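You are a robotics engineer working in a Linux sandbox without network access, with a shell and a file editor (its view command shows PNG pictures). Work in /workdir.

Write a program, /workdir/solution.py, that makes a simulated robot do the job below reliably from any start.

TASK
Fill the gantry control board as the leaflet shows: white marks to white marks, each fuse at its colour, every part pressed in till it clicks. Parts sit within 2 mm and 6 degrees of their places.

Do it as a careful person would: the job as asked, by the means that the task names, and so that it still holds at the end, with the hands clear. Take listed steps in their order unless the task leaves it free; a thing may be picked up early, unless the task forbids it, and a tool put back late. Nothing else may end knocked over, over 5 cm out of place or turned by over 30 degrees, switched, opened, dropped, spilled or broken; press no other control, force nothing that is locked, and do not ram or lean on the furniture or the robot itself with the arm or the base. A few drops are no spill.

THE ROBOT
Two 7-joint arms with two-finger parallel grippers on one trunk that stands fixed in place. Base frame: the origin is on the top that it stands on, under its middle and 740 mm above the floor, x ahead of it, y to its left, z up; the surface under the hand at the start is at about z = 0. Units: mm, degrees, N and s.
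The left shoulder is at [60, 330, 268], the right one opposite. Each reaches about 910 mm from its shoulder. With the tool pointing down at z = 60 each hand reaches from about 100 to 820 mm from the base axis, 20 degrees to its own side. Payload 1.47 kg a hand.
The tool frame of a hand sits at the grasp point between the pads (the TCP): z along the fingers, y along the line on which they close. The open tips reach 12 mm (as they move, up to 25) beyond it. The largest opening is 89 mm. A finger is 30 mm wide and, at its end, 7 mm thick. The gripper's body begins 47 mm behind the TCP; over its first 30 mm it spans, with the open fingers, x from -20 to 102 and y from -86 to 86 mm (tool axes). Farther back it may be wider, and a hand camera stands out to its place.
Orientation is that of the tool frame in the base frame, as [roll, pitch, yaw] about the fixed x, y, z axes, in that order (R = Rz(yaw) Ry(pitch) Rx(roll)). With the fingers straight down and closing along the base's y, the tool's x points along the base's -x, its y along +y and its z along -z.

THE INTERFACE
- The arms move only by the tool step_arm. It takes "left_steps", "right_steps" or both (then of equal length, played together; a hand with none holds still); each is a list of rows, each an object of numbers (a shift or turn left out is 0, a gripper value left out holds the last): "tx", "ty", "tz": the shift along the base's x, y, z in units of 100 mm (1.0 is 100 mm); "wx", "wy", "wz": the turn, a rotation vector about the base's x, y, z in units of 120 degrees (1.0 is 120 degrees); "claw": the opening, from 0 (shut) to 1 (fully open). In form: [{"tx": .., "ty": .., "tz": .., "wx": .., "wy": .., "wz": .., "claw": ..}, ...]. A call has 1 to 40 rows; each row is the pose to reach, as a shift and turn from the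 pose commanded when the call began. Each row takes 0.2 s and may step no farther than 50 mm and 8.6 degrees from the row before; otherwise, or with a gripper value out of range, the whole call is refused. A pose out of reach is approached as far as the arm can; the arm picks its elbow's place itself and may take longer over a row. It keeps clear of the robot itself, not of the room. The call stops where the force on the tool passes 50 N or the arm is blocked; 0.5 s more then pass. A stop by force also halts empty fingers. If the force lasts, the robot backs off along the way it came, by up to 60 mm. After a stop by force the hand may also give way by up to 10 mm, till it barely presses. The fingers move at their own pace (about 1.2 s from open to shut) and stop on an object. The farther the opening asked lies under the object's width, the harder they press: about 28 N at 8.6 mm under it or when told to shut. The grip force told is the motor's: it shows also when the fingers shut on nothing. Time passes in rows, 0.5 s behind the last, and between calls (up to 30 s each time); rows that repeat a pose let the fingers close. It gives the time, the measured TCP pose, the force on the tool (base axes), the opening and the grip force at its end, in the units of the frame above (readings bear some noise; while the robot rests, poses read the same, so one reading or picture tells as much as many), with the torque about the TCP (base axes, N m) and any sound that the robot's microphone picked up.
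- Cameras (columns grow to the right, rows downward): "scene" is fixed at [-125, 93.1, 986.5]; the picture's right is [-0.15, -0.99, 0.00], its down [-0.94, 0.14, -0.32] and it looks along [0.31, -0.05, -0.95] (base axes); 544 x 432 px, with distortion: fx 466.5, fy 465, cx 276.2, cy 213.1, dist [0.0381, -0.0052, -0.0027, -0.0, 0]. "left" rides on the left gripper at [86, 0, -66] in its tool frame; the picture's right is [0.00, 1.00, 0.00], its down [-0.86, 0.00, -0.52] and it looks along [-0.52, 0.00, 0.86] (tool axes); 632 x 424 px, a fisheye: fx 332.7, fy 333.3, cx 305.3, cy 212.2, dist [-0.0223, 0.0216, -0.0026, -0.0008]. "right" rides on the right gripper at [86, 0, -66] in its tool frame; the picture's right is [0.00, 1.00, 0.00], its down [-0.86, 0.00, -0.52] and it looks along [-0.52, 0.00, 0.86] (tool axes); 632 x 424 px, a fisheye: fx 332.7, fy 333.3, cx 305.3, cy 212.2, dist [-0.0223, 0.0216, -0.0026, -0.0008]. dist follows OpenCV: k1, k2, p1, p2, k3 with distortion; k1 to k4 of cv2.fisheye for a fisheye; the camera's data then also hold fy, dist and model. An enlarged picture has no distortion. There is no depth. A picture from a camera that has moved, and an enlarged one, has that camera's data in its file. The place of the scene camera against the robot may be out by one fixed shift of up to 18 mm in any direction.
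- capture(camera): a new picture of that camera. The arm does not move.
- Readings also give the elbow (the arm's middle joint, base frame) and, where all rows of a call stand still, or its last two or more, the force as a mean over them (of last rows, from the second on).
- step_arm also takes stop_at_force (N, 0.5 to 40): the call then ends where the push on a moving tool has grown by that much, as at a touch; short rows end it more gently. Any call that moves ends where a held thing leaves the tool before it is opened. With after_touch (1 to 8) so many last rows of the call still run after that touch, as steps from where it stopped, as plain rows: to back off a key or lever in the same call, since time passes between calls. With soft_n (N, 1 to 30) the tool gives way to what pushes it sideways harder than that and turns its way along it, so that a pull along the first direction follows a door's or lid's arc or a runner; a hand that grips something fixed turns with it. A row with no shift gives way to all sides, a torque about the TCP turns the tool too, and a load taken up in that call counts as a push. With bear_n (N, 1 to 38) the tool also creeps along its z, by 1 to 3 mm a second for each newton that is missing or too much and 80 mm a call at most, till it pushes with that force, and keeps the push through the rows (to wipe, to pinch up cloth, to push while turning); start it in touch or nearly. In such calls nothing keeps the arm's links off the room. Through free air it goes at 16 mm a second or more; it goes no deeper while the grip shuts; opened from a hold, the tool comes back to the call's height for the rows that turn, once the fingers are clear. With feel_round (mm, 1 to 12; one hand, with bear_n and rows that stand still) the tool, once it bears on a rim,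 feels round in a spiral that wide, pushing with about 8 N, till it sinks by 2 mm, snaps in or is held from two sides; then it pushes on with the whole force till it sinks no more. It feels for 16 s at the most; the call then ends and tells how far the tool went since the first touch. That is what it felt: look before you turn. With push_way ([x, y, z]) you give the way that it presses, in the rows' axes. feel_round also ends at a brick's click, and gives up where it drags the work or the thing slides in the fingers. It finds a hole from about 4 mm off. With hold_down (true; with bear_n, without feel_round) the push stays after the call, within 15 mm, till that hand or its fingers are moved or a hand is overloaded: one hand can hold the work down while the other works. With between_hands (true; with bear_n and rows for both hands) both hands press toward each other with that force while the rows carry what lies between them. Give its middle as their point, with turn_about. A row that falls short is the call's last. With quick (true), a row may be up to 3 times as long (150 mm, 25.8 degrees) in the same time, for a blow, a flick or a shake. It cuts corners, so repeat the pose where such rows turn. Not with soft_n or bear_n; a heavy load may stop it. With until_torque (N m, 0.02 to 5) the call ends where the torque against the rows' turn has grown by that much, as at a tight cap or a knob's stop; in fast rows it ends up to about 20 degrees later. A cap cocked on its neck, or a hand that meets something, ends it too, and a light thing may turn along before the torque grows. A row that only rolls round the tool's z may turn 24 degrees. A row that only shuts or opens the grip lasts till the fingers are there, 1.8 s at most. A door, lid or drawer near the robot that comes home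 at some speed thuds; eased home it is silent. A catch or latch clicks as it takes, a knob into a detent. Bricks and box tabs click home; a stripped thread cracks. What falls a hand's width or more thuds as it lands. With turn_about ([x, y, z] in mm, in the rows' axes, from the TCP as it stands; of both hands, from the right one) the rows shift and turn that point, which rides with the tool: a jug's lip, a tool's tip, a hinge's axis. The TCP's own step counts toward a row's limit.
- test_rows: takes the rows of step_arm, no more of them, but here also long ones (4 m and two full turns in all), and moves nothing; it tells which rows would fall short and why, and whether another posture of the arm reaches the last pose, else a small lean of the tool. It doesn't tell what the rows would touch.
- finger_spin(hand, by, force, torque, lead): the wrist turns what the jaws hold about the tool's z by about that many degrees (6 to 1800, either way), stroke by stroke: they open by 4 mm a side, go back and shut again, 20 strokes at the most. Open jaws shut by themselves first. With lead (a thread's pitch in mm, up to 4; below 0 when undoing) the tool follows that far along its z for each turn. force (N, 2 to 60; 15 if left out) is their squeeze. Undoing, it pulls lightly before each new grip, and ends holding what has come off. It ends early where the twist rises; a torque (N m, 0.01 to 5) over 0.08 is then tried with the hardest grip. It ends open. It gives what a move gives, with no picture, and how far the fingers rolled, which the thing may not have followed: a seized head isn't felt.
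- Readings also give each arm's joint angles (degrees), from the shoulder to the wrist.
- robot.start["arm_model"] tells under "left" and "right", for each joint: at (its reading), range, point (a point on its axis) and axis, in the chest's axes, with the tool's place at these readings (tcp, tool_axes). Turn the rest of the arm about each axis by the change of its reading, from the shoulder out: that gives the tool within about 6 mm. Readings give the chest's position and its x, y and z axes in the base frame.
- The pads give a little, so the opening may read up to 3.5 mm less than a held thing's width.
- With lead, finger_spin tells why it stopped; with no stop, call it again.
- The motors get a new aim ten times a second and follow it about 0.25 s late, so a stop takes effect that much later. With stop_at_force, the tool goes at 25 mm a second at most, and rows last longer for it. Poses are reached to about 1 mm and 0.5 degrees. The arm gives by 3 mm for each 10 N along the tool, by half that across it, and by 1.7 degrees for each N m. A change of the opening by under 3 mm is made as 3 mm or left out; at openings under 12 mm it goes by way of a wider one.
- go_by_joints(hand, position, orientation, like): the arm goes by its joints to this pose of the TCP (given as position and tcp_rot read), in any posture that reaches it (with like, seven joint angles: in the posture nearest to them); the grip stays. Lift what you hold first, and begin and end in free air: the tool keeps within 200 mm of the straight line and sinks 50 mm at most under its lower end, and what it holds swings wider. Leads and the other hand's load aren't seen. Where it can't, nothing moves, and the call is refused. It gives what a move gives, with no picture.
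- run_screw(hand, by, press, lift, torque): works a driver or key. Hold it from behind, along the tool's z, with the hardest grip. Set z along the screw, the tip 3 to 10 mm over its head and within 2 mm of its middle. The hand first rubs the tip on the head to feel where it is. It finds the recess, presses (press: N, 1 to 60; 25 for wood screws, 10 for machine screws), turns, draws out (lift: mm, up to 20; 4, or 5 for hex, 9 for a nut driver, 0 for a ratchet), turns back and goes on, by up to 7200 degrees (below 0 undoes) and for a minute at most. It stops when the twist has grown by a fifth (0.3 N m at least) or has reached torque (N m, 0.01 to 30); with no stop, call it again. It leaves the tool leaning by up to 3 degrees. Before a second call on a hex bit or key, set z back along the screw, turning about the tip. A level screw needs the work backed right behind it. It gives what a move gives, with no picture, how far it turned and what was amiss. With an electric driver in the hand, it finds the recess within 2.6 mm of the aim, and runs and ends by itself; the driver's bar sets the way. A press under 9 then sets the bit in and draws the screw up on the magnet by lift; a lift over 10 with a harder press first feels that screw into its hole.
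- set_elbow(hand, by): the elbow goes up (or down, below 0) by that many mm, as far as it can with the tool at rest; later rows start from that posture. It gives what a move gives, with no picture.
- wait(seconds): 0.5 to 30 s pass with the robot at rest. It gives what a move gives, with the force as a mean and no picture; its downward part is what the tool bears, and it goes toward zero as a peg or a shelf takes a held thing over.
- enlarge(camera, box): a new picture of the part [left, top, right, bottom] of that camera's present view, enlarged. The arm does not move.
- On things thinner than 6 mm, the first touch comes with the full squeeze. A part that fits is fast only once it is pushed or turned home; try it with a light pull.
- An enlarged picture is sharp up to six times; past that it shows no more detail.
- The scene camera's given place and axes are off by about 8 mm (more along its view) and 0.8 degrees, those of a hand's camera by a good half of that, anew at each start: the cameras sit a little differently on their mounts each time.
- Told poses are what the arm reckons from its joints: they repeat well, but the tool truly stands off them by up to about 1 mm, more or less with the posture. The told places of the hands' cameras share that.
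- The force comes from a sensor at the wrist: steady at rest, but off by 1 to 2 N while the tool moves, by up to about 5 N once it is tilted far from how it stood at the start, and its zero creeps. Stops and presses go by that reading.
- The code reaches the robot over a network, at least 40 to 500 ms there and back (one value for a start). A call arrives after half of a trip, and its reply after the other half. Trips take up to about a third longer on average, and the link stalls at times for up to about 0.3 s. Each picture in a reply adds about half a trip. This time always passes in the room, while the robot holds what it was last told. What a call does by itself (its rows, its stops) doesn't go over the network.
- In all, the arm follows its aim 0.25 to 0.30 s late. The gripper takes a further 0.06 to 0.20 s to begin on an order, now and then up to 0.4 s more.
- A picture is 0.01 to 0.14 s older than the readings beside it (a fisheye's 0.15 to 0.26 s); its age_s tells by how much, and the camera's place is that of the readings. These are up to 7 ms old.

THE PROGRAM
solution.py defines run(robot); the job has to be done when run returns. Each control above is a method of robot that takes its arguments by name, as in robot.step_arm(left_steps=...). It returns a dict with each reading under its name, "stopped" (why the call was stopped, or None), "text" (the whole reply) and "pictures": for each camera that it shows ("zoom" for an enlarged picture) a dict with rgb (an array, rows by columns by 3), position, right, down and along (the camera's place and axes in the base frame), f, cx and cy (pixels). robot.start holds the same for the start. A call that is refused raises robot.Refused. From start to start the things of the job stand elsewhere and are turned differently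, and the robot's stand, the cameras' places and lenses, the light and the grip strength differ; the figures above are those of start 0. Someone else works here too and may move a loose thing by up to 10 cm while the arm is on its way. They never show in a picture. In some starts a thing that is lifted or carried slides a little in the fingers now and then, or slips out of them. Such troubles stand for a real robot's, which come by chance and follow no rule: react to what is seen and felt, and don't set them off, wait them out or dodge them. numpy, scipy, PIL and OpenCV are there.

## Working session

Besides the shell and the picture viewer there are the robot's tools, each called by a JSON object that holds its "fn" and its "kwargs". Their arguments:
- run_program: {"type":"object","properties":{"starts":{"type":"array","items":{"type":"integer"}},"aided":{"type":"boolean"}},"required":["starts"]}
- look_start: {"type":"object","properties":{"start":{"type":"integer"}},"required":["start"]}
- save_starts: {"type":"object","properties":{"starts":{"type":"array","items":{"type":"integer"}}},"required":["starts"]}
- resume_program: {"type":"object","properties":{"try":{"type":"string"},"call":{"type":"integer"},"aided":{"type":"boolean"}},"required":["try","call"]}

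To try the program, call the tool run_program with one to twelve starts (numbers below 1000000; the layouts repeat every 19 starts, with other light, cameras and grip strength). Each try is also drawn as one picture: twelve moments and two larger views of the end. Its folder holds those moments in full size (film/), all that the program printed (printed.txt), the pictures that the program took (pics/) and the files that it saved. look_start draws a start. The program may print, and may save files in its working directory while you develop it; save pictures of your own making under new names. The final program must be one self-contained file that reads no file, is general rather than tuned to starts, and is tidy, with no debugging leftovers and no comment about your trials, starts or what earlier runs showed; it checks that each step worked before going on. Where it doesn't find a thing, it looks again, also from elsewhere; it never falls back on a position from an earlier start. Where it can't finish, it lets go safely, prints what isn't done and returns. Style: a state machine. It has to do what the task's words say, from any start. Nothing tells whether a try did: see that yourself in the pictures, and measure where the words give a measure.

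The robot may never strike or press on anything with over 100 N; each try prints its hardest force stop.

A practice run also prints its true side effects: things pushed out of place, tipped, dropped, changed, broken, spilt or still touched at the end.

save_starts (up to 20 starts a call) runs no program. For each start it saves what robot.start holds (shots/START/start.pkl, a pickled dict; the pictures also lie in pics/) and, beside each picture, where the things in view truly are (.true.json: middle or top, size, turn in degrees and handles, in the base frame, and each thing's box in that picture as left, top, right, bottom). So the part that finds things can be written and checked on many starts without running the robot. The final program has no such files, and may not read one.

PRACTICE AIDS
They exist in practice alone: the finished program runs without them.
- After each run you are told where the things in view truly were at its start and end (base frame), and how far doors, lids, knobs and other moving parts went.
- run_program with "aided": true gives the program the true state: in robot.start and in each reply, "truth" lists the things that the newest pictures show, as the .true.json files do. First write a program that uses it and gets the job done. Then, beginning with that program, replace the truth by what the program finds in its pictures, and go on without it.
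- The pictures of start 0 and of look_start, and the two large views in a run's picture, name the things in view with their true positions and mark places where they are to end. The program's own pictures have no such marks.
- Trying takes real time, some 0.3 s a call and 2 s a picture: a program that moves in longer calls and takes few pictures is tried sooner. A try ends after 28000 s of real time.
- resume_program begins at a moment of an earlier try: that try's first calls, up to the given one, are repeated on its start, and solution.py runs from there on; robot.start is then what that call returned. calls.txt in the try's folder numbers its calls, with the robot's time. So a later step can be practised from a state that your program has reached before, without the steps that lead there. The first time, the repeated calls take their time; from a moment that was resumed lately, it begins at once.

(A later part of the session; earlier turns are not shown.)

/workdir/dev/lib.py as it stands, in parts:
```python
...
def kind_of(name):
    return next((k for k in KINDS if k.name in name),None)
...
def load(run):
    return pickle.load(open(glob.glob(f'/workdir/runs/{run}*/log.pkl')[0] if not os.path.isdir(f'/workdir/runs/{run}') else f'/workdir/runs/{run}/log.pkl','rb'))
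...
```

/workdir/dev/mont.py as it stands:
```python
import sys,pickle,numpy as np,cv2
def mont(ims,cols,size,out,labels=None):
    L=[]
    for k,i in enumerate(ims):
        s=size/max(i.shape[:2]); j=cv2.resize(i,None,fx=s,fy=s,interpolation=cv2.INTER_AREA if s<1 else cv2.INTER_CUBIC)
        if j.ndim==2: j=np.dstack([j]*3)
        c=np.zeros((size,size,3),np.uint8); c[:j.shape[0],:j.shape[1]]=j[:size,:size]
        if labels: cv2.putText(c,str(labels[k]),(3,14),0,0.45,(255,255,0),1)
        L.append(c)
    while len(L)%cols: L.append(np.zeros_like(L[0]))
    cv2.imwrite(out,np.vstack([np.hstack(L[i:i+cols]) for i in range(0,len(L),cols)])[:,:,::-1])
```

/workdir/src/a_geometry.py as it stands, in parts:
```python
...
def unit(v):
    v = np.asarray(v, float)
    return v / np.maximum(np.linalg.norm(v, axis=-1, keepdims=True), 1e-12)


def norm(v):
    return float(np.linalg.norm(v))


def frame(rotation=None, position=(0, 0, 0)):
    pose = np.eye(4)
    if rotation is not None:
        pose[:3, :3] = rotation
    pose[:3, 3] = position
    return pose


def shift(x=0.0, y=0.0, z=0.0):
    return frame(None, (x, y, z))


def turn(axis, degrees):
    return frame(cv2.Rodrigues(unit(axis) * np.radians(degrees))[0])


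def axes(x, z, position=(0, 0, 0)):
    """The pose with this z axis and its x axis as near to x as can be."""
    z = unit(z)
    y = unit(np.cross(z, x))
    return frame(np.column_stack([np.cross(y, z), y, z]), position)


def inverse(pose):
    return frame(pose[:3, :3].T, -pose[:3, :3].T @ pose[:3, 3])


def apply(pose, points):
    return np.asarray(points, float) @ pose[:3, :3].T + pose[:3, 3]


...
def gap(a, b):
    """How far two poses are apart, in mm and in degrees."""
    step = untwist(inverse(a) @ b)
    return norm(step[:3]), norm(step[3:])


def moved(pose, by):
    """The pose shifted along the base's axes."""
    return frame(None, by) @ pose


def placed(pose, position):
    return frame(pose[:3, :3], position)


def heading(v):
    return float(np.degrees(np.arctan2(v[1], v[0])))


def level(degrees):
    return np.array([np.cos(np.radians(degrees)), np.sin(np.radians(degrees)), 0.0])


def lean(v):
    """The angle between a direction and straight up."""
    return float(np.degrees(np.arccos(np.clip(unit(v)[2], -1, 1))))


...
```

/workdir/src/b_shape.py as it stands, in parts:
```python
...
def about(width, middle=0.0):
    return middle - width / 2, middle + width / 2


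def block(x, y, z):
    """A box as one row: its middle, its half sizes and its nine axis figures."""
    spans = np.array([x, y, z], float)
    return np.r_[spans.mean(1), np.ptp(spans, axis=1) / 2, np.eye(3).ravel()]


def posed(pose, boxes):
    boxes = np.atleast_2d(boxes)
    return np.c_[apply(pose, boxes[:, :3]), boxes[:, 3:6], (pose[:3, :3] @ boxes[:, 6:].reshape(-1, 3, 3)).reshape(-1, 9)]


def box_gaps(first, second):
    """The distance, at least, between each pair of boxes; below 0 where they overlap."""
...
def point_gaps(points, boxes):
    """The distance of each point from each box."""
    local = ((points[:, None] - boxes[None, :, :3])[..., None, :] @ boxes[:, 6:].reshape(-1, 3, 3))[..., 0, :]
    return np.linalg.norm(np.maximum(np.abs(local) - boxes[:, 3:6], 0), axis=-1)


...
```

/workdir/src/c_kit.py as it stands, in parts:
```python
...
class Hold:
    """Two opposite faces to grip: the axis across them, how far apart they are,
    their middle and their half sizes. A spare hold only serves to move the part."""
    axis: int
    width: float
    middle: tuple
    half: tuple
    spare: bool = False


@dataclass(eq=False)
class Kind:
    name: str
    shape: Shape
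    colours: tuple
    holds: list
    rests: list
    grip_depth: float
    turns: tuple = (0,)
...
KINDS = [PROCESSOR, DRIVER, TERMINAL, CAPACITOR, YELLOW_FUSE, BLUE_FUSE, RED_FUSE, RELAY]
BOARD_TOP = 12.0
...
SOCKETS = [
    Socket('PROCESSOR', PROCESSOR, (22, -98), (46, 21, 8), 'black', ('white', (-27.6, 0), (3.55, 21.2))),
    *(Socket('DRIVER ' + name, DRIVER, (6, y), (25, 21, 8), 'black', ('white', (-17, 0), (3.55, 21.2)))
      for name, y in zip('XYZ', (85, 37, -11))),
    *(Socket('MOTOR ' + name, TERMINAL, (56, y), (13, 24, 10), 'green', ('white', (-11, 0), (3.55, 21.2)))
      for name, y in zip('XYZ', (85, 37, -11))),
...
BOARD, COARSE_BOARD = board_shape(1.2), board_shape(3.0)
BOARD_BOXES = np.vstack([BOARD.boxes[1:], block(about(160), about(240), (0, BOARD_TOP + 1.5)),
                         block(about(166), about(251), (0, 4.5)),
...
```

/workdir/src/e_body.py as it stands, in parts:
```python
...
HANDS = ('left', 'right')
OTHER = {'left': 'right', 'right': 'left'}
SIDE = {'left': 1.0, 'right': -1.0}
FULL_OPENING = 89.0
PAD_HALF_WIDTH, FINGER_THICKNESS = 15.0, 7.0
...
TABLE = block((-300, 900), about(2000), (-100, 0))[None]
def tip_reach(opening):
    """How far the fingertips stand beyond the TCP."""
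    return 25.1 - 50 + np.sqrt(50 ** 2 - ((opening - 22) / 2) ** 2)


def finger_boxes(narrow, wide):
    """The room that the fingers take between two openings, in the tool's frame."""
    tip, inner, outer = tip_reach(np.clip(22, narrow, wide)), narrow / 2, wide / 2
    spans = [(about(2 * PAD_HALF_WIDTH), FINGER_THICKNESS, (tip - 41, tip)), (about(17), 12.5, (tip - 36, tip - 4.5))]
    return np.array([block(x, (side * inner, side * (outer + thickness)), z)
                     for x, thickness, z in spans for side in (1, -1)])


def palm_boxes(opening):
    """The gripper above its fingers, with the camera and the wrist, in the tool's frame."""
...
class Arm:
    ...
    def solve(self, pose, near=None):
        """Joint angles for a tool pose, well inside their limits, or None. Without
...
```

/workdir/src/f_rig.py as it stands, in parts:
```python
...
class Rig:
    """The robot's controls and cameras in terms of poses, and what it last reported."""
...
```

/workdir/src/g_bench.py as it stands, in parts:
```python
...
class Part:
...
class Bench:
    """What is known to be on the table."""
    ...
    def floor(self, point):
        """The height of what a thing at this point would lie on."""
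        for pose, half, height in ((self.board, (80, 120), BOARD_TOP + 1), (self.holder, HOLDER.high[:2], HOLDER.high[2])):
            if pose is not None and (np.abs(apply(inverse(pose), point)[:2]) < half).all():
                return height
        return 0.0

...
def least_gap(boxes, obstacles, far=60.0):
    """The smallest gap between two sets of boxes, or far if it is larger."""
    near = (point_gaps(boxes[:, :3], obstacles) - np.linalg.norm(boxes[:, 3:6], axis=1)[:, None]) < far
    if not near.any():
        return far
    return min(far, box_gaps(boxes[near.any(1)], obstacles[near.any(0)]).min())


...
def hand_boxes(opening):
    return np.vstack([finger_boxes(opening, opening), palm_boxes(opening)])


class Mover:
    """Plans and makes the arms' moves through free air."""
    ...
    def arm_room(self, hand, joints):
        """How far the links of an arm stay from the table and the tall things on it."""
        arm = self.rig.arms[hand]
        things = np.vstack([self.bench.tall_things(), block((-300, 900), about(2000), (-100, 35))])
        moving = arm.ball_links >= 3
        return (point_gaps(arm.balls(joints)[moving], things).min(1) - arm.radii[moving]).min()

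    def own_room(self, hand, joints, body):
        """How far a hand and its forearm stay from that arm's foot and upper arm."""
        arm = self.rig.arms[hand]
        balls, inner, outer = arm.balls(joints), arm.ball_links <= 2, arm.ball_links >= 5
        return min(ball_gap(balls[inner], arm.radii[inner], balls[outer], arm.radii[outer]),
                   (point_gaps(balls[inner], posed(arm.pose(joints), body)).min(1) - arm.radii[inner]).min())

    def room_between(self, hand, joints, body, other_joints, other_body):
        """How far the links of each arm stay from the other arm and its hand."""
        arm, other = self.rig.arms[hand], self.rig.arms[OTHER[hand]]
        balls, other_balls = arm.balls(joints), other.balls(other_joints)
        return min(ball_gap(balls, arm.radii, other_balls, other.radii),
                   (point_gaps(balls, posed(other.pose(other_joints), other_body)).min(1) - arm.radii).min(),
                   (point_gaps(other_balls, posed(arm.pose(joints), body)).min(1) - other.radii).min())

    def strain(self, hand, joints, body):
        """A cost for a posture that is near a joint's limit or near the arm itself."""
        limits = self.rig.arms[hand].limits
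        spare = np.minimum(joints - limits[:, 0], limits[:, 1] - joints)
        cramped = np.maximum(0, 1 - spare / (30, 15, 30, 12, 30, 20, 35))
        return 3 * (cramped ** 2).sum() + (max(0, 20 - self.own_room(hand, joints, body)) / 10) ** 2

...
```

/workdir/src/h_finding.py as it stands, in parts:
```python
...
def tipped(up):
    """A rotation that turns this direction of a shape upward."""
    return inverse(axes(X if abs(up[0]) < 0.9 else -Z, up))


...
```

```bash
cd /workdir; python - <<'E'
p='src/c_kit.py'; s=open(p).read()
s=s.replace("block(about(160), about(240), (0, BOARD_TOP + 1.5))","block(about(160), about(240), (0, BOARD_TOP))")
s=s.replace('''    spare: bool = False
''','''    spare: bool = False

    @property
    def points(self):
        grid = np.array(list(itertools.product(np.linspace(-0.92, 0.92, 12), repeat=2)))
        return self.middle + np.insert(grid, self.axis, 0, axis=1) * self.half

    @property
    def area(self):
        return 4 * np.delete(self.half, self.axis).prod()
''')
open(p,'w').write(s)
p='src/g_bench.py'; s=open(p).read()
s=s.replace("(self.board, (80, 120), BOARD_TOP + 1)","(self.board, (80, 120), BOARD_TOP)")
open(p,'w').write(s)
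E
cat > src/j_grasp.py <<'E'


# ------------------------------------------------------------------ grasps

STANDOFF = 26.0
LEAST_CONTACT = 11.0
MOST_SEATING_LEAN = 27.0
# The room round a part as a grasp is tried: how much wider than the part the fingers
# open, how far they stay from other things, and what that costs.
ROOMS = ((13.0, 3.0, 0.0), (9.0, 2.0, 0.7), (6.0, 0.8, 2.0))


@dataclass(eq=False)
class Grasp:
    """A hold with the tool's pose and the held face's points, both in the part's frame."""
    hold: Hold
    tool: np.ndarray
    face: np.ndarray
    cost: float
    opening: float = 0.0

    def contact(self):
        """The area on which a pad bears."""
        x, _, z = apply(inverse(self.tool), self.face).T
        beyond = np.maximum(np.c_[np.abs(x) - PAD_HALF_WIDTH, z - tip_reach(self.hold.width)] + 3, 0)
        return self.hold.area * (np.linalg.norm(beyond, axis=1) < 3).mean()

    def boxes(self, opening=None):
        """The room that the hand takes as it opens and shuts, in the tool's frame."""
        opening = opening or self.opening
        return np.vstack([finger_boxes(self.hold.width, opening), palm_boxes(opening)])


def approaches(kind, way, tilts, slides):
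    """Grasps with the fingers pointing about this way (in the part's frame) and their
    tips just level with the held faces; the plainest first."""
    grasps = []
    for hold in kind.holds:
        rolls = (0,) if not kind.round else range(0, 180, 15) if abs(way[2]) > 0.9 else (heading(way),)
        for roll, side, tilt in itertools.product(rolls, (1, -1), tilts):
            across, face = side * turn(Z, roll)[:3, hold.axis], apply(turn(Z, roll), hold.points)
            along = apply(turn(across, tilt), unit(way - (way @ across) * across))
            if along @ way > 0.55:
                tool = axes(np.cross(across, along), along, hold.middle)
                top = apply(inverse(tool), face)[:, 2].min() / 0.92
                cost = (np.degrees(np.arccos(min(along @ way, 1))) / 22) ** 2 + 1.5 * hold.spare
                grasps += [Grasp(hold, tool @ shift(slide, 0, top - tip_reach(hold.width)), face, cost + abs(slide) / 15)
                           for slide in slides]
    return sorted(grasps, key=lambda grasp: grasp.cost)


def sunk(kind, grasp, opening, obstacles, clearance):
    """An approach taken as deep as the obstacles (in the part's frame) let it go, or None."""
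    hand, fingers = grasp.boxes(opening), finger_boxes(grasp.hold.width + 1, opening)

    def free(depth):
        tool = grasp.tool @ shift(z=depth)
        return (least_gap(posed(tool, hand), obstacles, 5) > clearance
                and (kind.round or box_gaps(posed(tool, fingers), kind.shape.boxes).min() > 0.4))

    extent = np.ptp(apply(inverse(grasp.tool), grasp.face)[:, 2]) / 0.92
    depth = deepest = min(kind.grip_depth + 2 * (1 - np.abs(grasp.tool[:3, 2]).max()) * PAD_HALF_WIDTH, extent + 2)
    if not free(deepest):
        depth = 2.0
        if not free(depth):
            return None
        for _ in range(5):
            middle = (depth + deepest) / 2
            depth, deepest = (middle, deepest) if free(middle) else (depth, middle)
    grasp = Grasp(grasp.hold, grasp.tool @ shift(z=depth), grasp.face, grasp.cost, opening)
    if grasp.contact() < LEAST_CONTACT:
        return None
    grasp.cost += 30 / grasp.contact()
    return grasp


def widened(boxes, margin):
    """The boxes, grown sideways but not upward."""
    boxes = boxes.copy()
    boxes[:, 3:6] += margin * np.sqrt(np.maximum(1 - boxes[:, 12:15] ** 2, 0))
    return boxes


@dataclass(eq=False)
class Move:
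    """A hand's pose with the joint angles for it, and the cost of the way that it belongs to."""
    cost: float
    hand: str
    pose: np.ndarray
    joints: np.ndarray
    grasp: Grasp = None


def cheapest(moves):
    return min((move for move in moves if move), key=lambda move: move.cost, default=None)


class Planner:
    """Chooses how a part gets from where it lies into its socket."""

    PASSING, SETTING_DOWN = 2.5, 9.0

    def __init__(self, mover):
        self.mover, self.rig, self.bench = mover, mover.rig, mover.bench
        self.barred, self.postures = [], {}

    def bar(self, hand, pose):
        """Remember a pose that turned out not to work."""
        self.barred.append((hand, pose))

    def move(self, hand, pose, grasp):
        """The move to a pose while the other arm is parked, or None."""
        if any(hand == other and (np.array(gap(pose, barred)) < (5, 9)).all() for other, barred in self.barred):
            return None
        key = (hand, *(pose[:3, 3] // 20), *(10 * pose[:3, :3]).round().ravel())
        if key not in self.postures:
            self.postures[key] = self.rig.arms[hand].solve(pose)
        joints = None if self.postures[key] is None else self.rig.arms[hand].solve(pose, self.postures[key])
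        if joints is None or self.mover.arm_room(hand, joints) < Mover.AIR / 2:
            return None
        body = hand_boxes(grasp.opening)
        room = self.mover.room_between(hand, joints, body, Mover.PARKED, hand_boxes(FULL_OPENING))
        if room < -6 or self.mover.own_room(hand, joints, body) < -10:
            return None
        return Move(self.mover.strain(hand, joints, body) + (max(0, 15 - room) / 10) ** 2, hand, pose, joints, grasp)

    def seating(self, hand, grasp, socket, obstacles):
        """The move that seats a part which is held like this, or None."""
        tilt, moves = lean(-grasp.tool[:3, 2]), []
        if tilt > MOST_SEATING_LEAN or grasp.hold.spare:
            return None
        for half_turn in socket.kind.turns:
            pose = self.bench.board @ socket.seat @ turn(Z, half_turn) @ grasp.tool
            if least_gap(posed(pose, grasp.boxes(grasp.hold.width + 7)), obstacles, 5) > 0.3:
                moves.append(self.move(hand, pose, grasp))
        move = cheapest(moves)
        if move:
            stripe_hidden = socket.kind.round * (np.degrees(np.arccos(np.clip(-grasp.tool[1, 0], -1, 1))) / 35) ** 2
            move.cost += (tilt / 15) ** 2 + stripe_hidden
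        return move

    def takings(self, giver, given, socket, obstacles):
        """The grasps with which the other hand could take a part over and seat it; the best first."""
        kind, grasps = socket.kind, []
        giving = np.vstack([posed(given.tool @ shift(z=-back), given.boxes(given.hold.width + 9)) for back in (0, STANDOFF)])
        for grasp in approaches(kind, -Z, (0, -12, 12), (0, -6, 6)):
            if grasps and grasp.cost > min(found.cost for found in grasps) + 0.5:
                break
            grasp = not grasp.hold.spare and sunk(kind, grasp, grasp.hold.width + 11, giving, 2.5)
            if grasp and least_gap(posed(grasp.tool @ shift(z=-STANDOFF), grasp.boxes()), giving, 9) > 6:
                seating = self.seating(OTHER[giver], grasp, socket, obstacles)
                if seating:
                    grasp.cost += seating.cost
                    grasps.append(grasp)
        return sorted(grasps, key=lambda grasp: grasp.cost)

    def onward_cost(self, hand, grasp, socket, obstacles):
        """What it takes to get a part that is held like this into its socket."""
        seating = self.seating(hand, grasp, socket, obstacles)
        if seating:
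            return min(seating.cost, self.SETTING_DOWN)
        takings = lean(-grasp.tool[:3, 2]) > 40 and self.takings(hand, grasp, socket, obstacles)
        return min(self.PASSING + takings[0].cost, self.SETTING_DOWN) if takings else self.SETTING_DOWN

    def picking(self, part, socket):
        """The best move to take a loose part, or None."""
        obstacles, best = self.bench.obstacles(part), None
        near = obstacles[point_gaps(part.middle[None], obstacles)[0] < 200]
        around = [posed(inverse(part.pose), widened(near, margin)) for _, margin, _ in ROOMS]
        least_onward = self.PASSING + 0.5 if lean(part.pose[:3, 2]) > 75 else 0.0
        for approach in approaches(part.kind, -part.pose[2, :3], (0, -12, 12, -24, 24, -36, 36, -48, 48),
                                   (0, -6, 6, -12, 12, -17.5, 17.5)):
            if best and approach.cost + least_onward > best.cost - 0.5:
                break
            grasps = []
            for (wider, _, cost), boxes in zip(ROOMS, around):
                if not grasps or grasps[-1].cost > approach.cost + cost + 1.5:
                    grasp = sunk(part.kind, approach, approach.hold.width + wider, boxes, 0.4)
                    if grasp:
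                        grasp.cost += cost
                        grasps.append(grasp)
            grasp = cheapest(grasps)
            for hand in HANDS if grasp else ():
                move = self.move(hand, part.pose @ grasp.tool, grasp)
                if move and not (best and move.cost + grasp.cost + least_onward > best.cost):
                    move.cost += grasp.cost + self.onward_cost(hand, grasp, socket, obstacles)
                    best = cheapest([best, move])
        return best

    def meeting(self, giver, given, taken):
        """The giver's and the taker's moves for passing a part from one grasp to the other, or None."""
        taker, obstacles, options = OTHER[giver], self.bench.obstacles(), []
        inward, to_giver = {hand: -SIDE[hand] * Y for hand in HANDS}, inverse(taken.tool) @ given.tool
        for tilt, swivel, roll in itertools.product(range(0, 91, 15), (0, -25, 25), range(0, 360, 15)):
            taking = turn(Z, swivel) @ turn(np.cross(inward[taker], Z), tilt) @ axes(level(roll), -Z)
            ways = {taker: taking[:3, 2], giver: (taking @ to_giver)[:3, 2]}
            if ways[giver][2] < 0.2 and (tilt or not swivel):
                options.append((sum(norm(ways[hand] - unit(inward[hand] - Z + 0.2 * X)) ** 2 for hand in HANDS), taking))
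        best = None
        for count, (cost, taking) in enumerate(sorted(options, key=lambda option: option[0])):
            if best and (2 * cost > best[0] or count > 40):
                break
            for place in ((290, 0, 105), (290, 0, 150), (260, 0, 210)):
                poses = {taker: placed(taking, place), giver: placed(taking, place) @ to_giver}
                bodies = {taker: taken.boxes(), giver: given.boxes(given.hold.width + 9)}
                if all(least_gap(posed(poses[hand], bodies[hand]), obstacles) > Mover.AIR + 3 for hand in HANDS):
                    moves = [self.move(giver, poses[giver], given), self.move(taker, poses[taker], taken)]
                    if all(moves) and self.mover.room_between(
                            giver, moves[0].joints, bodies[giver], moves[1].joints, bodies[taker]) > Mover.AIR:
                        total = 2 * cost + sum(move.cost for move in moves) + place[2] / 100
                        best = min(best or (np.inf,), (total, *moves), key=lambda option: option[0])
                        break
        return best and best[1:]

    def setting_down(self, hand, kind, grasp):
        """The move that lays a held part on a free spot of the table, or None."""
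        obstacles, rests, moves = self.bench.obstacles(), [], []
        ups = [unit(-grasp.tool[:3, 2] * (1, 1, 0) + 1e-6 * X)] if kind.round else [X, -X, Y, -Y, Z, -Z]
        for up in ups + [-grasp.tool[:3, 2]]:
            tilt, bottom = lean(-(tipped(up) @ grasp.tool)[:3, 2]), (kind.shape.hull @ up).min()
            hand_low = box_gaps(posed(shift(z=300) @ tipped(up) @ grasp.tool, grasp.boxes()), TABLE).min() - 300
            steady = kind.round or any(abs(up @ rest) > 0.99 for rest in kind.rests)
            rests.append(((tilt / 25) ** 2 + max(0, bottom - hand_low) + 3 * (not steady), shift(z=-min(bottom, hand_low)) @ tipped(up)))
        rest = min(rests, key=lambda option: option[0])[1]
        spots = np.array([(x, y, 40.0) for x in range(170, 460, 20) for y in range(-240, 420, 20)])
        room = point_gaps(spots * (1, 1, 0), obstacles[1:]).min(1)
        cost = (np.maximum(0, 70 - room) / 15) ** 2 + np.linalg.norm(spots[:, :2] - (310, 60 * SIDE[hand] + 30), axis=1) / 120
        for i in np.argsort(cost)[:30:3]:
            for yaw in range(-180, 180, 30):
                pose = shift(*spots[i, :2]) @ turn(Z, yaw) @ rest @ grasp.tool
                move = least_gap(posed(pose, grasp.boxes()), obstacles[1:]) > 8 and self.move(hand, pose, grasp)
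                if move:
                    move.cost += cost[i] + abs(yaw) / 120
                    moves.append(move)
            if len(moves) > 12:
                break
        return cheapest(moves)
E
cat > dev/t_plan.py <<'E'
from lib import *
def fake(s):
    class R: start=pickle.load(open(f'/workdir/shots/{s}/start.pkl','rb'))
    return Rig(R)
def desc(g): return f'hold{g.hold.axis} w{g.hold.width} open{g.opening-g.hold.width:.0f} z{g.tool[:3,2]} x{g.tool[:3,0]} tip{apply(g.tool,(0,0,tip_reach(g.hold.width)))} A{g.contact():.0f} c{g.cost:.1f}'
if __name__=='__main__':
  for run in sys.argv[1:]:
    s=int(run.split('start')[1]); b=pickle.load(open(f'/workdir/runs/{run}/bench.pkl','rb'))
    rig=fake(s); bench=Bench(board=b['board'],leaflet=b['leaflet'],holder=b['holder']); mover=Mover(rig,bench); P=Planner(mover)
    for n,p,w in b['loose']:
        r=[x for x in b['res'] if x[0]==n and np.allclose(x[1],p) and x[3]]
        k=kind_of(n); p=r[0][3][0] if r else p
        low=apply(p,k.shape.hull)[:,2].min()
        if low<5: p=moved(p,-low*Z)
        bench.loose.append(Part(k,p,w))
    for so in SOCKETS:
        part=next((p for p in bench.loose if p.kind is so.kind),None)
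        if not part: continue
        t=time.time(); m=P.picking(part,so)
        print(so.name,part.middle.round(),f'{time.time()-t:.1f}s',m and (m.hand,round(m.cost,1),desc(m.grasp)))
        bench.loose.remove(part); ob=bench.obstacles()
        if m and not P.seating(m.hand,m.grasp,so,ob):
            T=P.takings(m.hand,m.grasp,so,ob); t=time.time()
            if T:
                me=P.meeting(m.hand,m.grasp,T[0]); print('    take',desc(T[0])); print('    meet',f'{time.time()-t:.1f}s',me and [(x.hand,x.pose[:3,3].round(),x.pose[:3,2],x.pose[:3,0],round(x.cost,1)) for x in me])
            else:
                d=P.setting_down(m.hand,part.kind,m.grasp); print('    down',f'{time.time()-t:.1f}s',d and (d.pose[:3,3],d.pose[:3,2],d.cost))
        bench.seated[so]=Part(so.kind,bench.board@so.seat)
E
cd dev; python t_plan.py 014_start6 014_start11 | sed 's/array//g; s/np.float64//g; s/  */ /g'
```

```text
PROCESSOR [542. 209. 10.] 1.1s ('left', (11.4), 'hold0 w26 open13 z[ 0. -0.2 -0.98] x[ 0. 0.98 -0.2 ] tip[-1. -0.3 9.04] A47 c2.4')
 down 0.2s (([449. , 244.82, 39.57]), ([ 0. , -0.2 , -0.98]), (1.7337712442877844))
DRIVER X [275. 259. 12.] 0.1s ('right', (0.2), 'hold1 w12.25 open13 z[ 0.01 0. -1. ] x[-1. 0. -0.01] tip[1.53 0. 5.84] A147 c0.2')
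DRIVER Y [376. 205. 11.] 0.0s ('left', (0.2), 'hold0 w13.8 open13 z[ 0. -0.01 -1. ] x[ 0. 1. -0.01] tip[ 1.5 -0.02 5.83] A130 c0.2')
MOTOR X [ 132. -107. 12.] 0.0s ('left', (0.3), 'hold1 w22 open13 z[-0.01 0. -1. ] x[-1. 0. 0.01] tip[-0.03 0. 5.07] A139 c0.2')
MOTOR Y [ 176. -149. 12.] 0.0s ('left', (0.2), 'hold1 w22 open13 z[ 0. 0. -1.] x[-1. 0. -0.] tip[0.01 0. 5.01] A139 c0.2')
MOTOR Z [ 327. -305. 12.] 0.0s ('left', (0.2), 'hold1 w22 open13 z[-0. 0. -1.] x[-1. 0. 0.] tip[-0.01 0. 5.02] A139 c0.2')
2200 uF [420. -41. 9.] 2.3s ('right', (4.1), 'hold1 w18 open13 z[-0.76 0.65 0. ] x[ 0. -0. 1.] tip[-3.83 3.26 9.61] A140 c0.6')
 take hold1 w18 open11 z[ 0. 0. -1.] x[-0. -1. 0.] tip[ 0. 0. 27.33] A31 c1.0
 meet 0.8s [('right', ([302., -45., 99.]), ([ 0.2 , 0.59, -0.78]), ([-0.37, 0.78, 0.5 ]), (0.0)), ('left', ([290., 0., 105.]), ([ 0.37, -0.78, -0.5 ]), ([-0.82, -0.53, 0.22]), (0.0))]
20 A [ 413. -170. 3.] 1.5s ('right', (11.2), 'hold0 w19 open13 z[ 0. -0.98 0.21] x[ 0. -0.21 -0.98] tip[ 0. 2.34 12.14] A20 c2.2')
 down 0.2s (([ 210. , -166.97, 29.58]), ([ 0. , -0.21, -0.98]), (1.4571411970566157))
15 A [ 413. -205. 3.] 1.2s ('left', (10.9), 'hold2 w19.85 open13 z[-0. -1. 0.] x[ 1. -0. 0.] tip[-0. -2.17 3. ] A74 c1.9')
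 down 0.2s (([310. , 237. , 25.62]), ([ 0., 0., -1.]), (1.270782662014619))
10 A [ 388. -127. 12.] 1.1s ('left', (13.1), 'hold2 w19.85 open13 z[ 0.74 -0.67 0. ] x[-0.67 -0.74 0. ] tip[2.86 5.5 3. ] A30 c4.1')
 down 0.1s (([316.7 , 240.4 , 35.51]), ([-0., 0., -1.]), (1.5))
RELAY A [155. 28. 18.] 0.0s ('left', (0.1), 'hold1 w27 open13 z[-0.01 0. -1. ] x[-1. 0. 0.01] tip[-0.02 0. 10.13] A394 c0.1')
RELAY B [199. -80. 18.] 0.0s ('right', (0.1), 'hold1 w27 open13 z[ 0. 0. -1.] x[-1. 0. -0.] tip[ 0.01 0. 10.03] A394 c0.1')
PROCESSOR [223. 299. 10.] 0.2s ('right', (1.2), 'hold1 w12 open13 z[ 0.21 0. -0.98] x[-0.98 0. -0.21] tip[-0.88 0. 7.97] A129 c0.5')
DRIVER X [503. 282. 11.] 0.1s ('left', (0.2), 'hold1 w12.25 open13 z[-0. 0. -1.] x[ 1. 0. -0.] tip[1.48 0. 5.83] A147 c0.2')
DRIVER Y [354. 201. 11.] 0.0s ('right', (0.2), 'hold0 w13.8 open13 z[ 0. -0.01 -1. ] x[ 0. 1. -0.01] tip[ 1.5 -0.03 5.84] A130 c0.2')
DRIVER Z [246. -29. 11.] 0.4s ('right', (1.1), 'hold1 w12.25 open13 z[-0. 0. -1.] x[-1. 0. 0.] tip[13.5 0. 6.92] A97 c1.1')
MOTOR X [ 491. -273. 12.] 0.0s ('right', (0.2), 'hold1 w22 open13 z[-0.01 0. -1. ] x[-1. 0. 0.01] tip[-0.02 0. 5.05] A139 c0.2')
MOTOR Y [473. -51. 12.] 0.0s ('right', (0.2), 'hold1 w22 open13 z[-0. 0. -1.] x[-1. 0. 0.] tip[-0. 0. 5.01] A139 c0.2')
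MOTOR Z [ 397. -304. 12.] 0.0s ('left', (0.2), 'hold1 w22 open13 z[-0.01 0. -1. ] x[-1. 0. 0.01] tip[-0.03 0. 5.06] A139 c0.2')
2200 uF [234. 1. 9.] 4.4s ('right', (4.1), 'hold1 w18 open13 z[-0.97 -0.24 -0.01] x[ 0.01 0. -1. ] tip[-4.9 -1.22 9.57] A140 c0.6')
 take hold1 w18 open11 z[ 0. 0. -1.] x[-0. -1. 0.] tip[ 0. 0. 27.33] A31 c1.0
 meet 0.7s [('right', ([290., -44., 89.]), ([ 0.02, 0.7 , -0.71]), ([-0. , -0.71, -0.7 ]), (0.0)), ('left', ([290., 0., 105.]), ([ 0. , -0.71, -0.71]), ([-0.97, 0.18, -0.18]), (0.0))]
20 A [ 377. -195. 18.] 0.1s ('right', (0.7), 'hold0 w19 open13 z[ 0. 0. -1.] x[0. 1. 0.] tip[0. 0. 4.9] A40 c0.7')
15 A [ 544. -215. 3.] 0.7s ('left', (6.2), 'hold0 w19 open13 z[ 0. -1. 0.01] x[ 0. -0.01 -1. ] tip[ 0. -2.26 -10.99] A18 c2.8')
 take hold0 w19 open11 z[ 0. 0. -1.] x[0. 1. 0.] tip[0. 0. 6.59] A35 c0.9
 meet 0.8s [('left', ([290., 46., 91.]), ([-0. , -0.71, -0.7 ]), ([-0. , 0.7 , -0.71]), (0.0)), ('right', ([290., 0., 105.]), ([ 0. , 0.71, -0.71]), ([0. , 0.71, 0.71]), (0.0))]
10 A [ 481. -143. 3.] 1.1s ('left', (6.2), 'hold0 w19 open13 z[ 0. -1. 0.01] x[0. 0.01 1. ] tip[ 0. -2.27 -10.99] A18 c2.8')
 take hold0 w19 open11 z[ 0. 0. -1.] x[ 0. -1. 0.] tip[0. 0. 6.59] A35 c0.9
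 meet 0.8s [('left', ([290., 46., 91.]), ([-0. , -0.71, -0.7 ]), ([ 0. , -0.7 , 0.71]), (0.0)), ('right', ([290., 0., 105.]), ([ 0. , 0.71, -0.71]), ([-0. , -0.71, -0.71]), (0.0))]
RELAY A [112. 257. 18.] 1.2s ('right', (5.0), 'hold0 w27 open13 z[ 0. 0.41 -0.91] x[ 0. -0.91 -0.41] tip[ 0. -10.67 6.97] A230 c2.1')
RELAY B [180. 63. 18.] 0.0s ('left', (0.1), 'hold1 w27 open13 z[-0. 0. -1.] x[-1. 0. 0.] tip[-0. 0. 10.] A394 c0.1')
```

```bash
cd /workdir/dev; cat > t_why.py <<'E'
from t_plan import *
run=sys.argv[1]; name=sys.argv[2]
s=int(run.split('start')[1]); b=pickle.load(open(f'/workdir/runs/{run}/bench.pkl','rb'))
rig=fake(s); bench=Bench(board=b['board'],leaflet=b['leaflet'],holder=b['holder']); mover=Mover(rig,bench); P=Planner(mover)
k0=kind_of(name)
for n,p,w in b['loose']:
    r=[x for x in b['res'] if x[0]==n and np.allclose(x[1],p) and x[3]]
    k=kind_of(n); p=r[0][3][0] if r else p
    low=apply(p,k.shape.hull)[:,2].min()
    if low<5: p=moved(p,-low*Z)
    if KINDS.index(k)>=KINDS.index(k0): bench.loose.append(Part(k,p,w))
part=next(p for p in bench.loose if p.kind is k0); print(part.pose, bench.holder, bench.leaflet)
ob=bench.obstacles(part)
for a in approaches(k0,-part.pose[2,:3],(0,),eval(sys.argv[3])):
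    if a.hold.spare: continue
    t=part.pose@a.tool@shift(z=4.9); G=box_gaps(posed(t,a.boxes(a.hold.width+6)),ob[1:]); i,j=np.unravel_index(G.argmin(),G.shape)
    print(t[:3,3],t[:3,0],'gap',round(G.min(),1),i,ob[1+j,:6],[ (lambda m:m and round(m.cost,1))(P.move(h,t,Grasp(a.hold,a.tool,a.face,0,25))) for h in HANDS])
E
python t_why.py 014_start6 'blue fuse' '(17.5,-17.5)';python t_why.py 014_start6 'yellow fuse' '(17.5,-17.5)'; python t_why.py 014_start6 'processor' '(0,)'
```

```text
[[  -1.      0.     -0.02  413.39]
 [  -0.02   -0.      1.   -207.76]
 [   0.      1.      0.      2.7 ]
 [   0.      0.      0.      1.  ]] [[  -1.     -0.01    0.    335.51]
 [   0.01   -1.      0.   -192.1 ]
 [   0.      0.      1.     -0.59]
 [   0.      0.      0.      1.  ]] [[  1.     0.05  -0.01 456.25]
 [ -0.05   1.    -0.   -46.06]
 [  0.01   0.     1.    -0.08]
 [  0.     0.     0.     1.  ]]
[ 413.65 -218.76   25.6 ] [ 0.02 -1.    0.  ] gap -3.8 5 [568.88 -52.11 112.08 153.   212.    46.5 ] [np.float64(0.0), np.float64(0.0)]
[ 412.86 -183.77   25.6 ] [ 0.02 -1.    0.  ] gap -1.6 5 [568.88 -52.11 112.08 153.   212.    46.5 ] [np.float64(0.0), np.float64(0.0)]
[ 412.86 -183.77   25.6 ] [-0.02  1.   -0.  ] gap -1.6 5 [568.88 -52.11 112.08 153.   212.    46.5 ] [np.float64(0.1), np.float64(0.0)]
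[ 413.65 -218.76   25.6 ] [-0.02  1.   -0.  ] gap -3.8 5 [568.88 -52.11 112.08 153.   212.    46.5 ] [np.float64(0.2), np.float64(0.0)]
[[   0.89   -0.      0.46  411.92]
 [   0.46    0.     -0.89 -167.68]
 [  -0.      1.      0.      2.7 ]
 [   0.      0.      0.      1.  ]] [[  -1.     -0.01    0.    335.51]
 [   0.01   -1.      0.   -192.1 ]
 [   0.      0.      1.     -0.59]
 [   0.      0.      0.      1.  ]] [[  1.     0.05  -0.01 456.25]
 [ -0.05   1.    -0.   -46.06]
 [  0.01   0.     1.    -0.08]
 [  0.     0.     0.     1.  ]]
[ 406.83 -157.93   25.6 ] [-0.46  0.89 -0.  ] gap -3.2 3 [ 335.51 -192.09    7.41   48.     66.      8.  ] [None, np.float64(0.0)]
[ 423.03 -188.96   25.6 ] [-0.46  0.89 -0.  ] gap -6.7 5 [568.88 -52.11 112.08 153.   212.    46.5 ] [None, np.float64(0.0)]
[ 423.03 -188.96   25.6 ] [ 0.46 -0.89  0.  ] gap -6.7 5 [568.88 -52.11 112.08 153.   212.    46.5 ] [np.float64(0.0), np.float64(0.0)]
[ 406.83 -157.93   25.6 ] [ 0.46 -0.89  0.  ] gap -3.2 2 [ 335.51 -192.09    7.41   48.     66.      8.  ] [np.float64(0.0), np.float64(0.0)]
[[  0.96  -0.28  -0.01 541.97]
 [  0.28   0.96   0.   208.89]
 [  0.    -0.     1.     6.11]
 [  0.     0.     0.     1.  ]] [[  -1.     -0.01    0.    335.51]
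 [   0.01   -1.      0.   -192.1 ]
 [   0.      0.      1.     -0.59]
 [   0.      0.      0.      1.  ]] [[  1.     0.05  -0.01 456.25]
 [ -0.05   1.    -0.   -46.06]
 [  0.01   0.     1.    -0.08]
 [  0.     0.     0.     1.  ]]
[540.95 208.71  39.01] [-0.96 -0.28 -0.  ] gap -12.9 6 [568.88 -52.11 112.08 153.   212.    46.5 ] [np.float64(0.2), np.float64(0.2)]
[540.95 208.71  39.01] [0.96 0.28 0.  ] gap -11.8 5 [568.88 -52.11 112.08 153.   212.    46.5 ] [np.float64(0.0), np.float64(0.0)]
```

```bash
cd /workdir; ls viz runs/014_start6 runs/014_start6/film runs/009_start11 runs/011_start13 runs/012_start13 runs/007_start4 | head -120; cat dev/x_self.py | head -40
```

```text
runs/007_start4:
calls.txt
film
film.png
log.pkl
pics
printed.txt
solution.py

runs/009_start11:
calls.txt
film
film.png
pics
printed.txt
solution.py

runs/011_start13:
calls.txt
film
film.png
pics
printed.txt
solution.py

runs/012_start13:
calls.txt
film
film.png
pics
printed.txt
self.pkl
solution.py

runs/014_start6:
bench.pkl
calls.txt
film
film.png
log.pkl
pics
printed.txt
solution.py

runs/014_start6/film:
00_0s.png
01_15s.png
02_30s.png
03_43s.png
04_55s.png
05_67s.png
06_72s.png
07_83s.png
08_95s.png
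09_119s.png
10_133s.png
11_142s.png

viz:
a.png
b.png
c.png
scenes0.png
scenes18.png
scenes9.png
def run(robot):
    robot = Spy(robot); rig = Rig(robot); bench = Bench(); mover = Mover(rig, bench)
    bench.leaflet = shift(470, 50, 0)
    rng = np.random.default_rng(1); out = []
    mover.park('right'); h = 'left'; arm = rig.arms[h]
    rig.grip(h, 36)
    for k in range(26):
        mast = k >= 20
        b = rng.uniform(-95, 95) if not mast else rng.uniform(-20, 40)
        centre = np.array([60, 330, 0.]) if not mast else np.array([-20, 0, 0.])
        for _ in range(50):
            p = centre + 240 * level(b) + 100 * Z
            pose = axes(level(rng.uniform(0, 360)), -Z, p); q = arm.solve(pose)
            if q is not None and abs(q[6]) < 135: break
        if q is None: continue
        try: mover.travel(h, pose, q)
        except Trouble as e: print(e); continue
        for tilt, z in ((0, 30), (12, 30), (24, 30), (36, 30), (0, 100), (24, 100)):
            R = turn(np.cross(Z, level(b)), tilt) @ placed(pose, (0, 0, 0))
            mid = placed(R, centre + 240 * level(b) + z * Z); end = placed(R, centre + 40 * level(b) + z * Z)
            rows = rig.rows(h, mid, 15); a = rig.aim[h]
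            n0 = len(rows); poses = [moved(mid, -level(b) * d) for d in np.linspace(0, 200, 40 - n0 + 1)[1:]]
            rows += [rig.rows(h, T, 1000)[-1] for T in poses]
            r = robot.test_rows(left_steps=rows)
            out.append(dict(b=b, tilt=tilt, z=z, n0=n0, poses=poses, q=q, text=r['text'], reply={a: v for a, v in r.items() if a != 'truth'}, mast=mast))
    pickle.dump(out, open('self.pkl', 'wb'))
    for o in out[:3] + out[-2:]: print(o['text'][:500])
```

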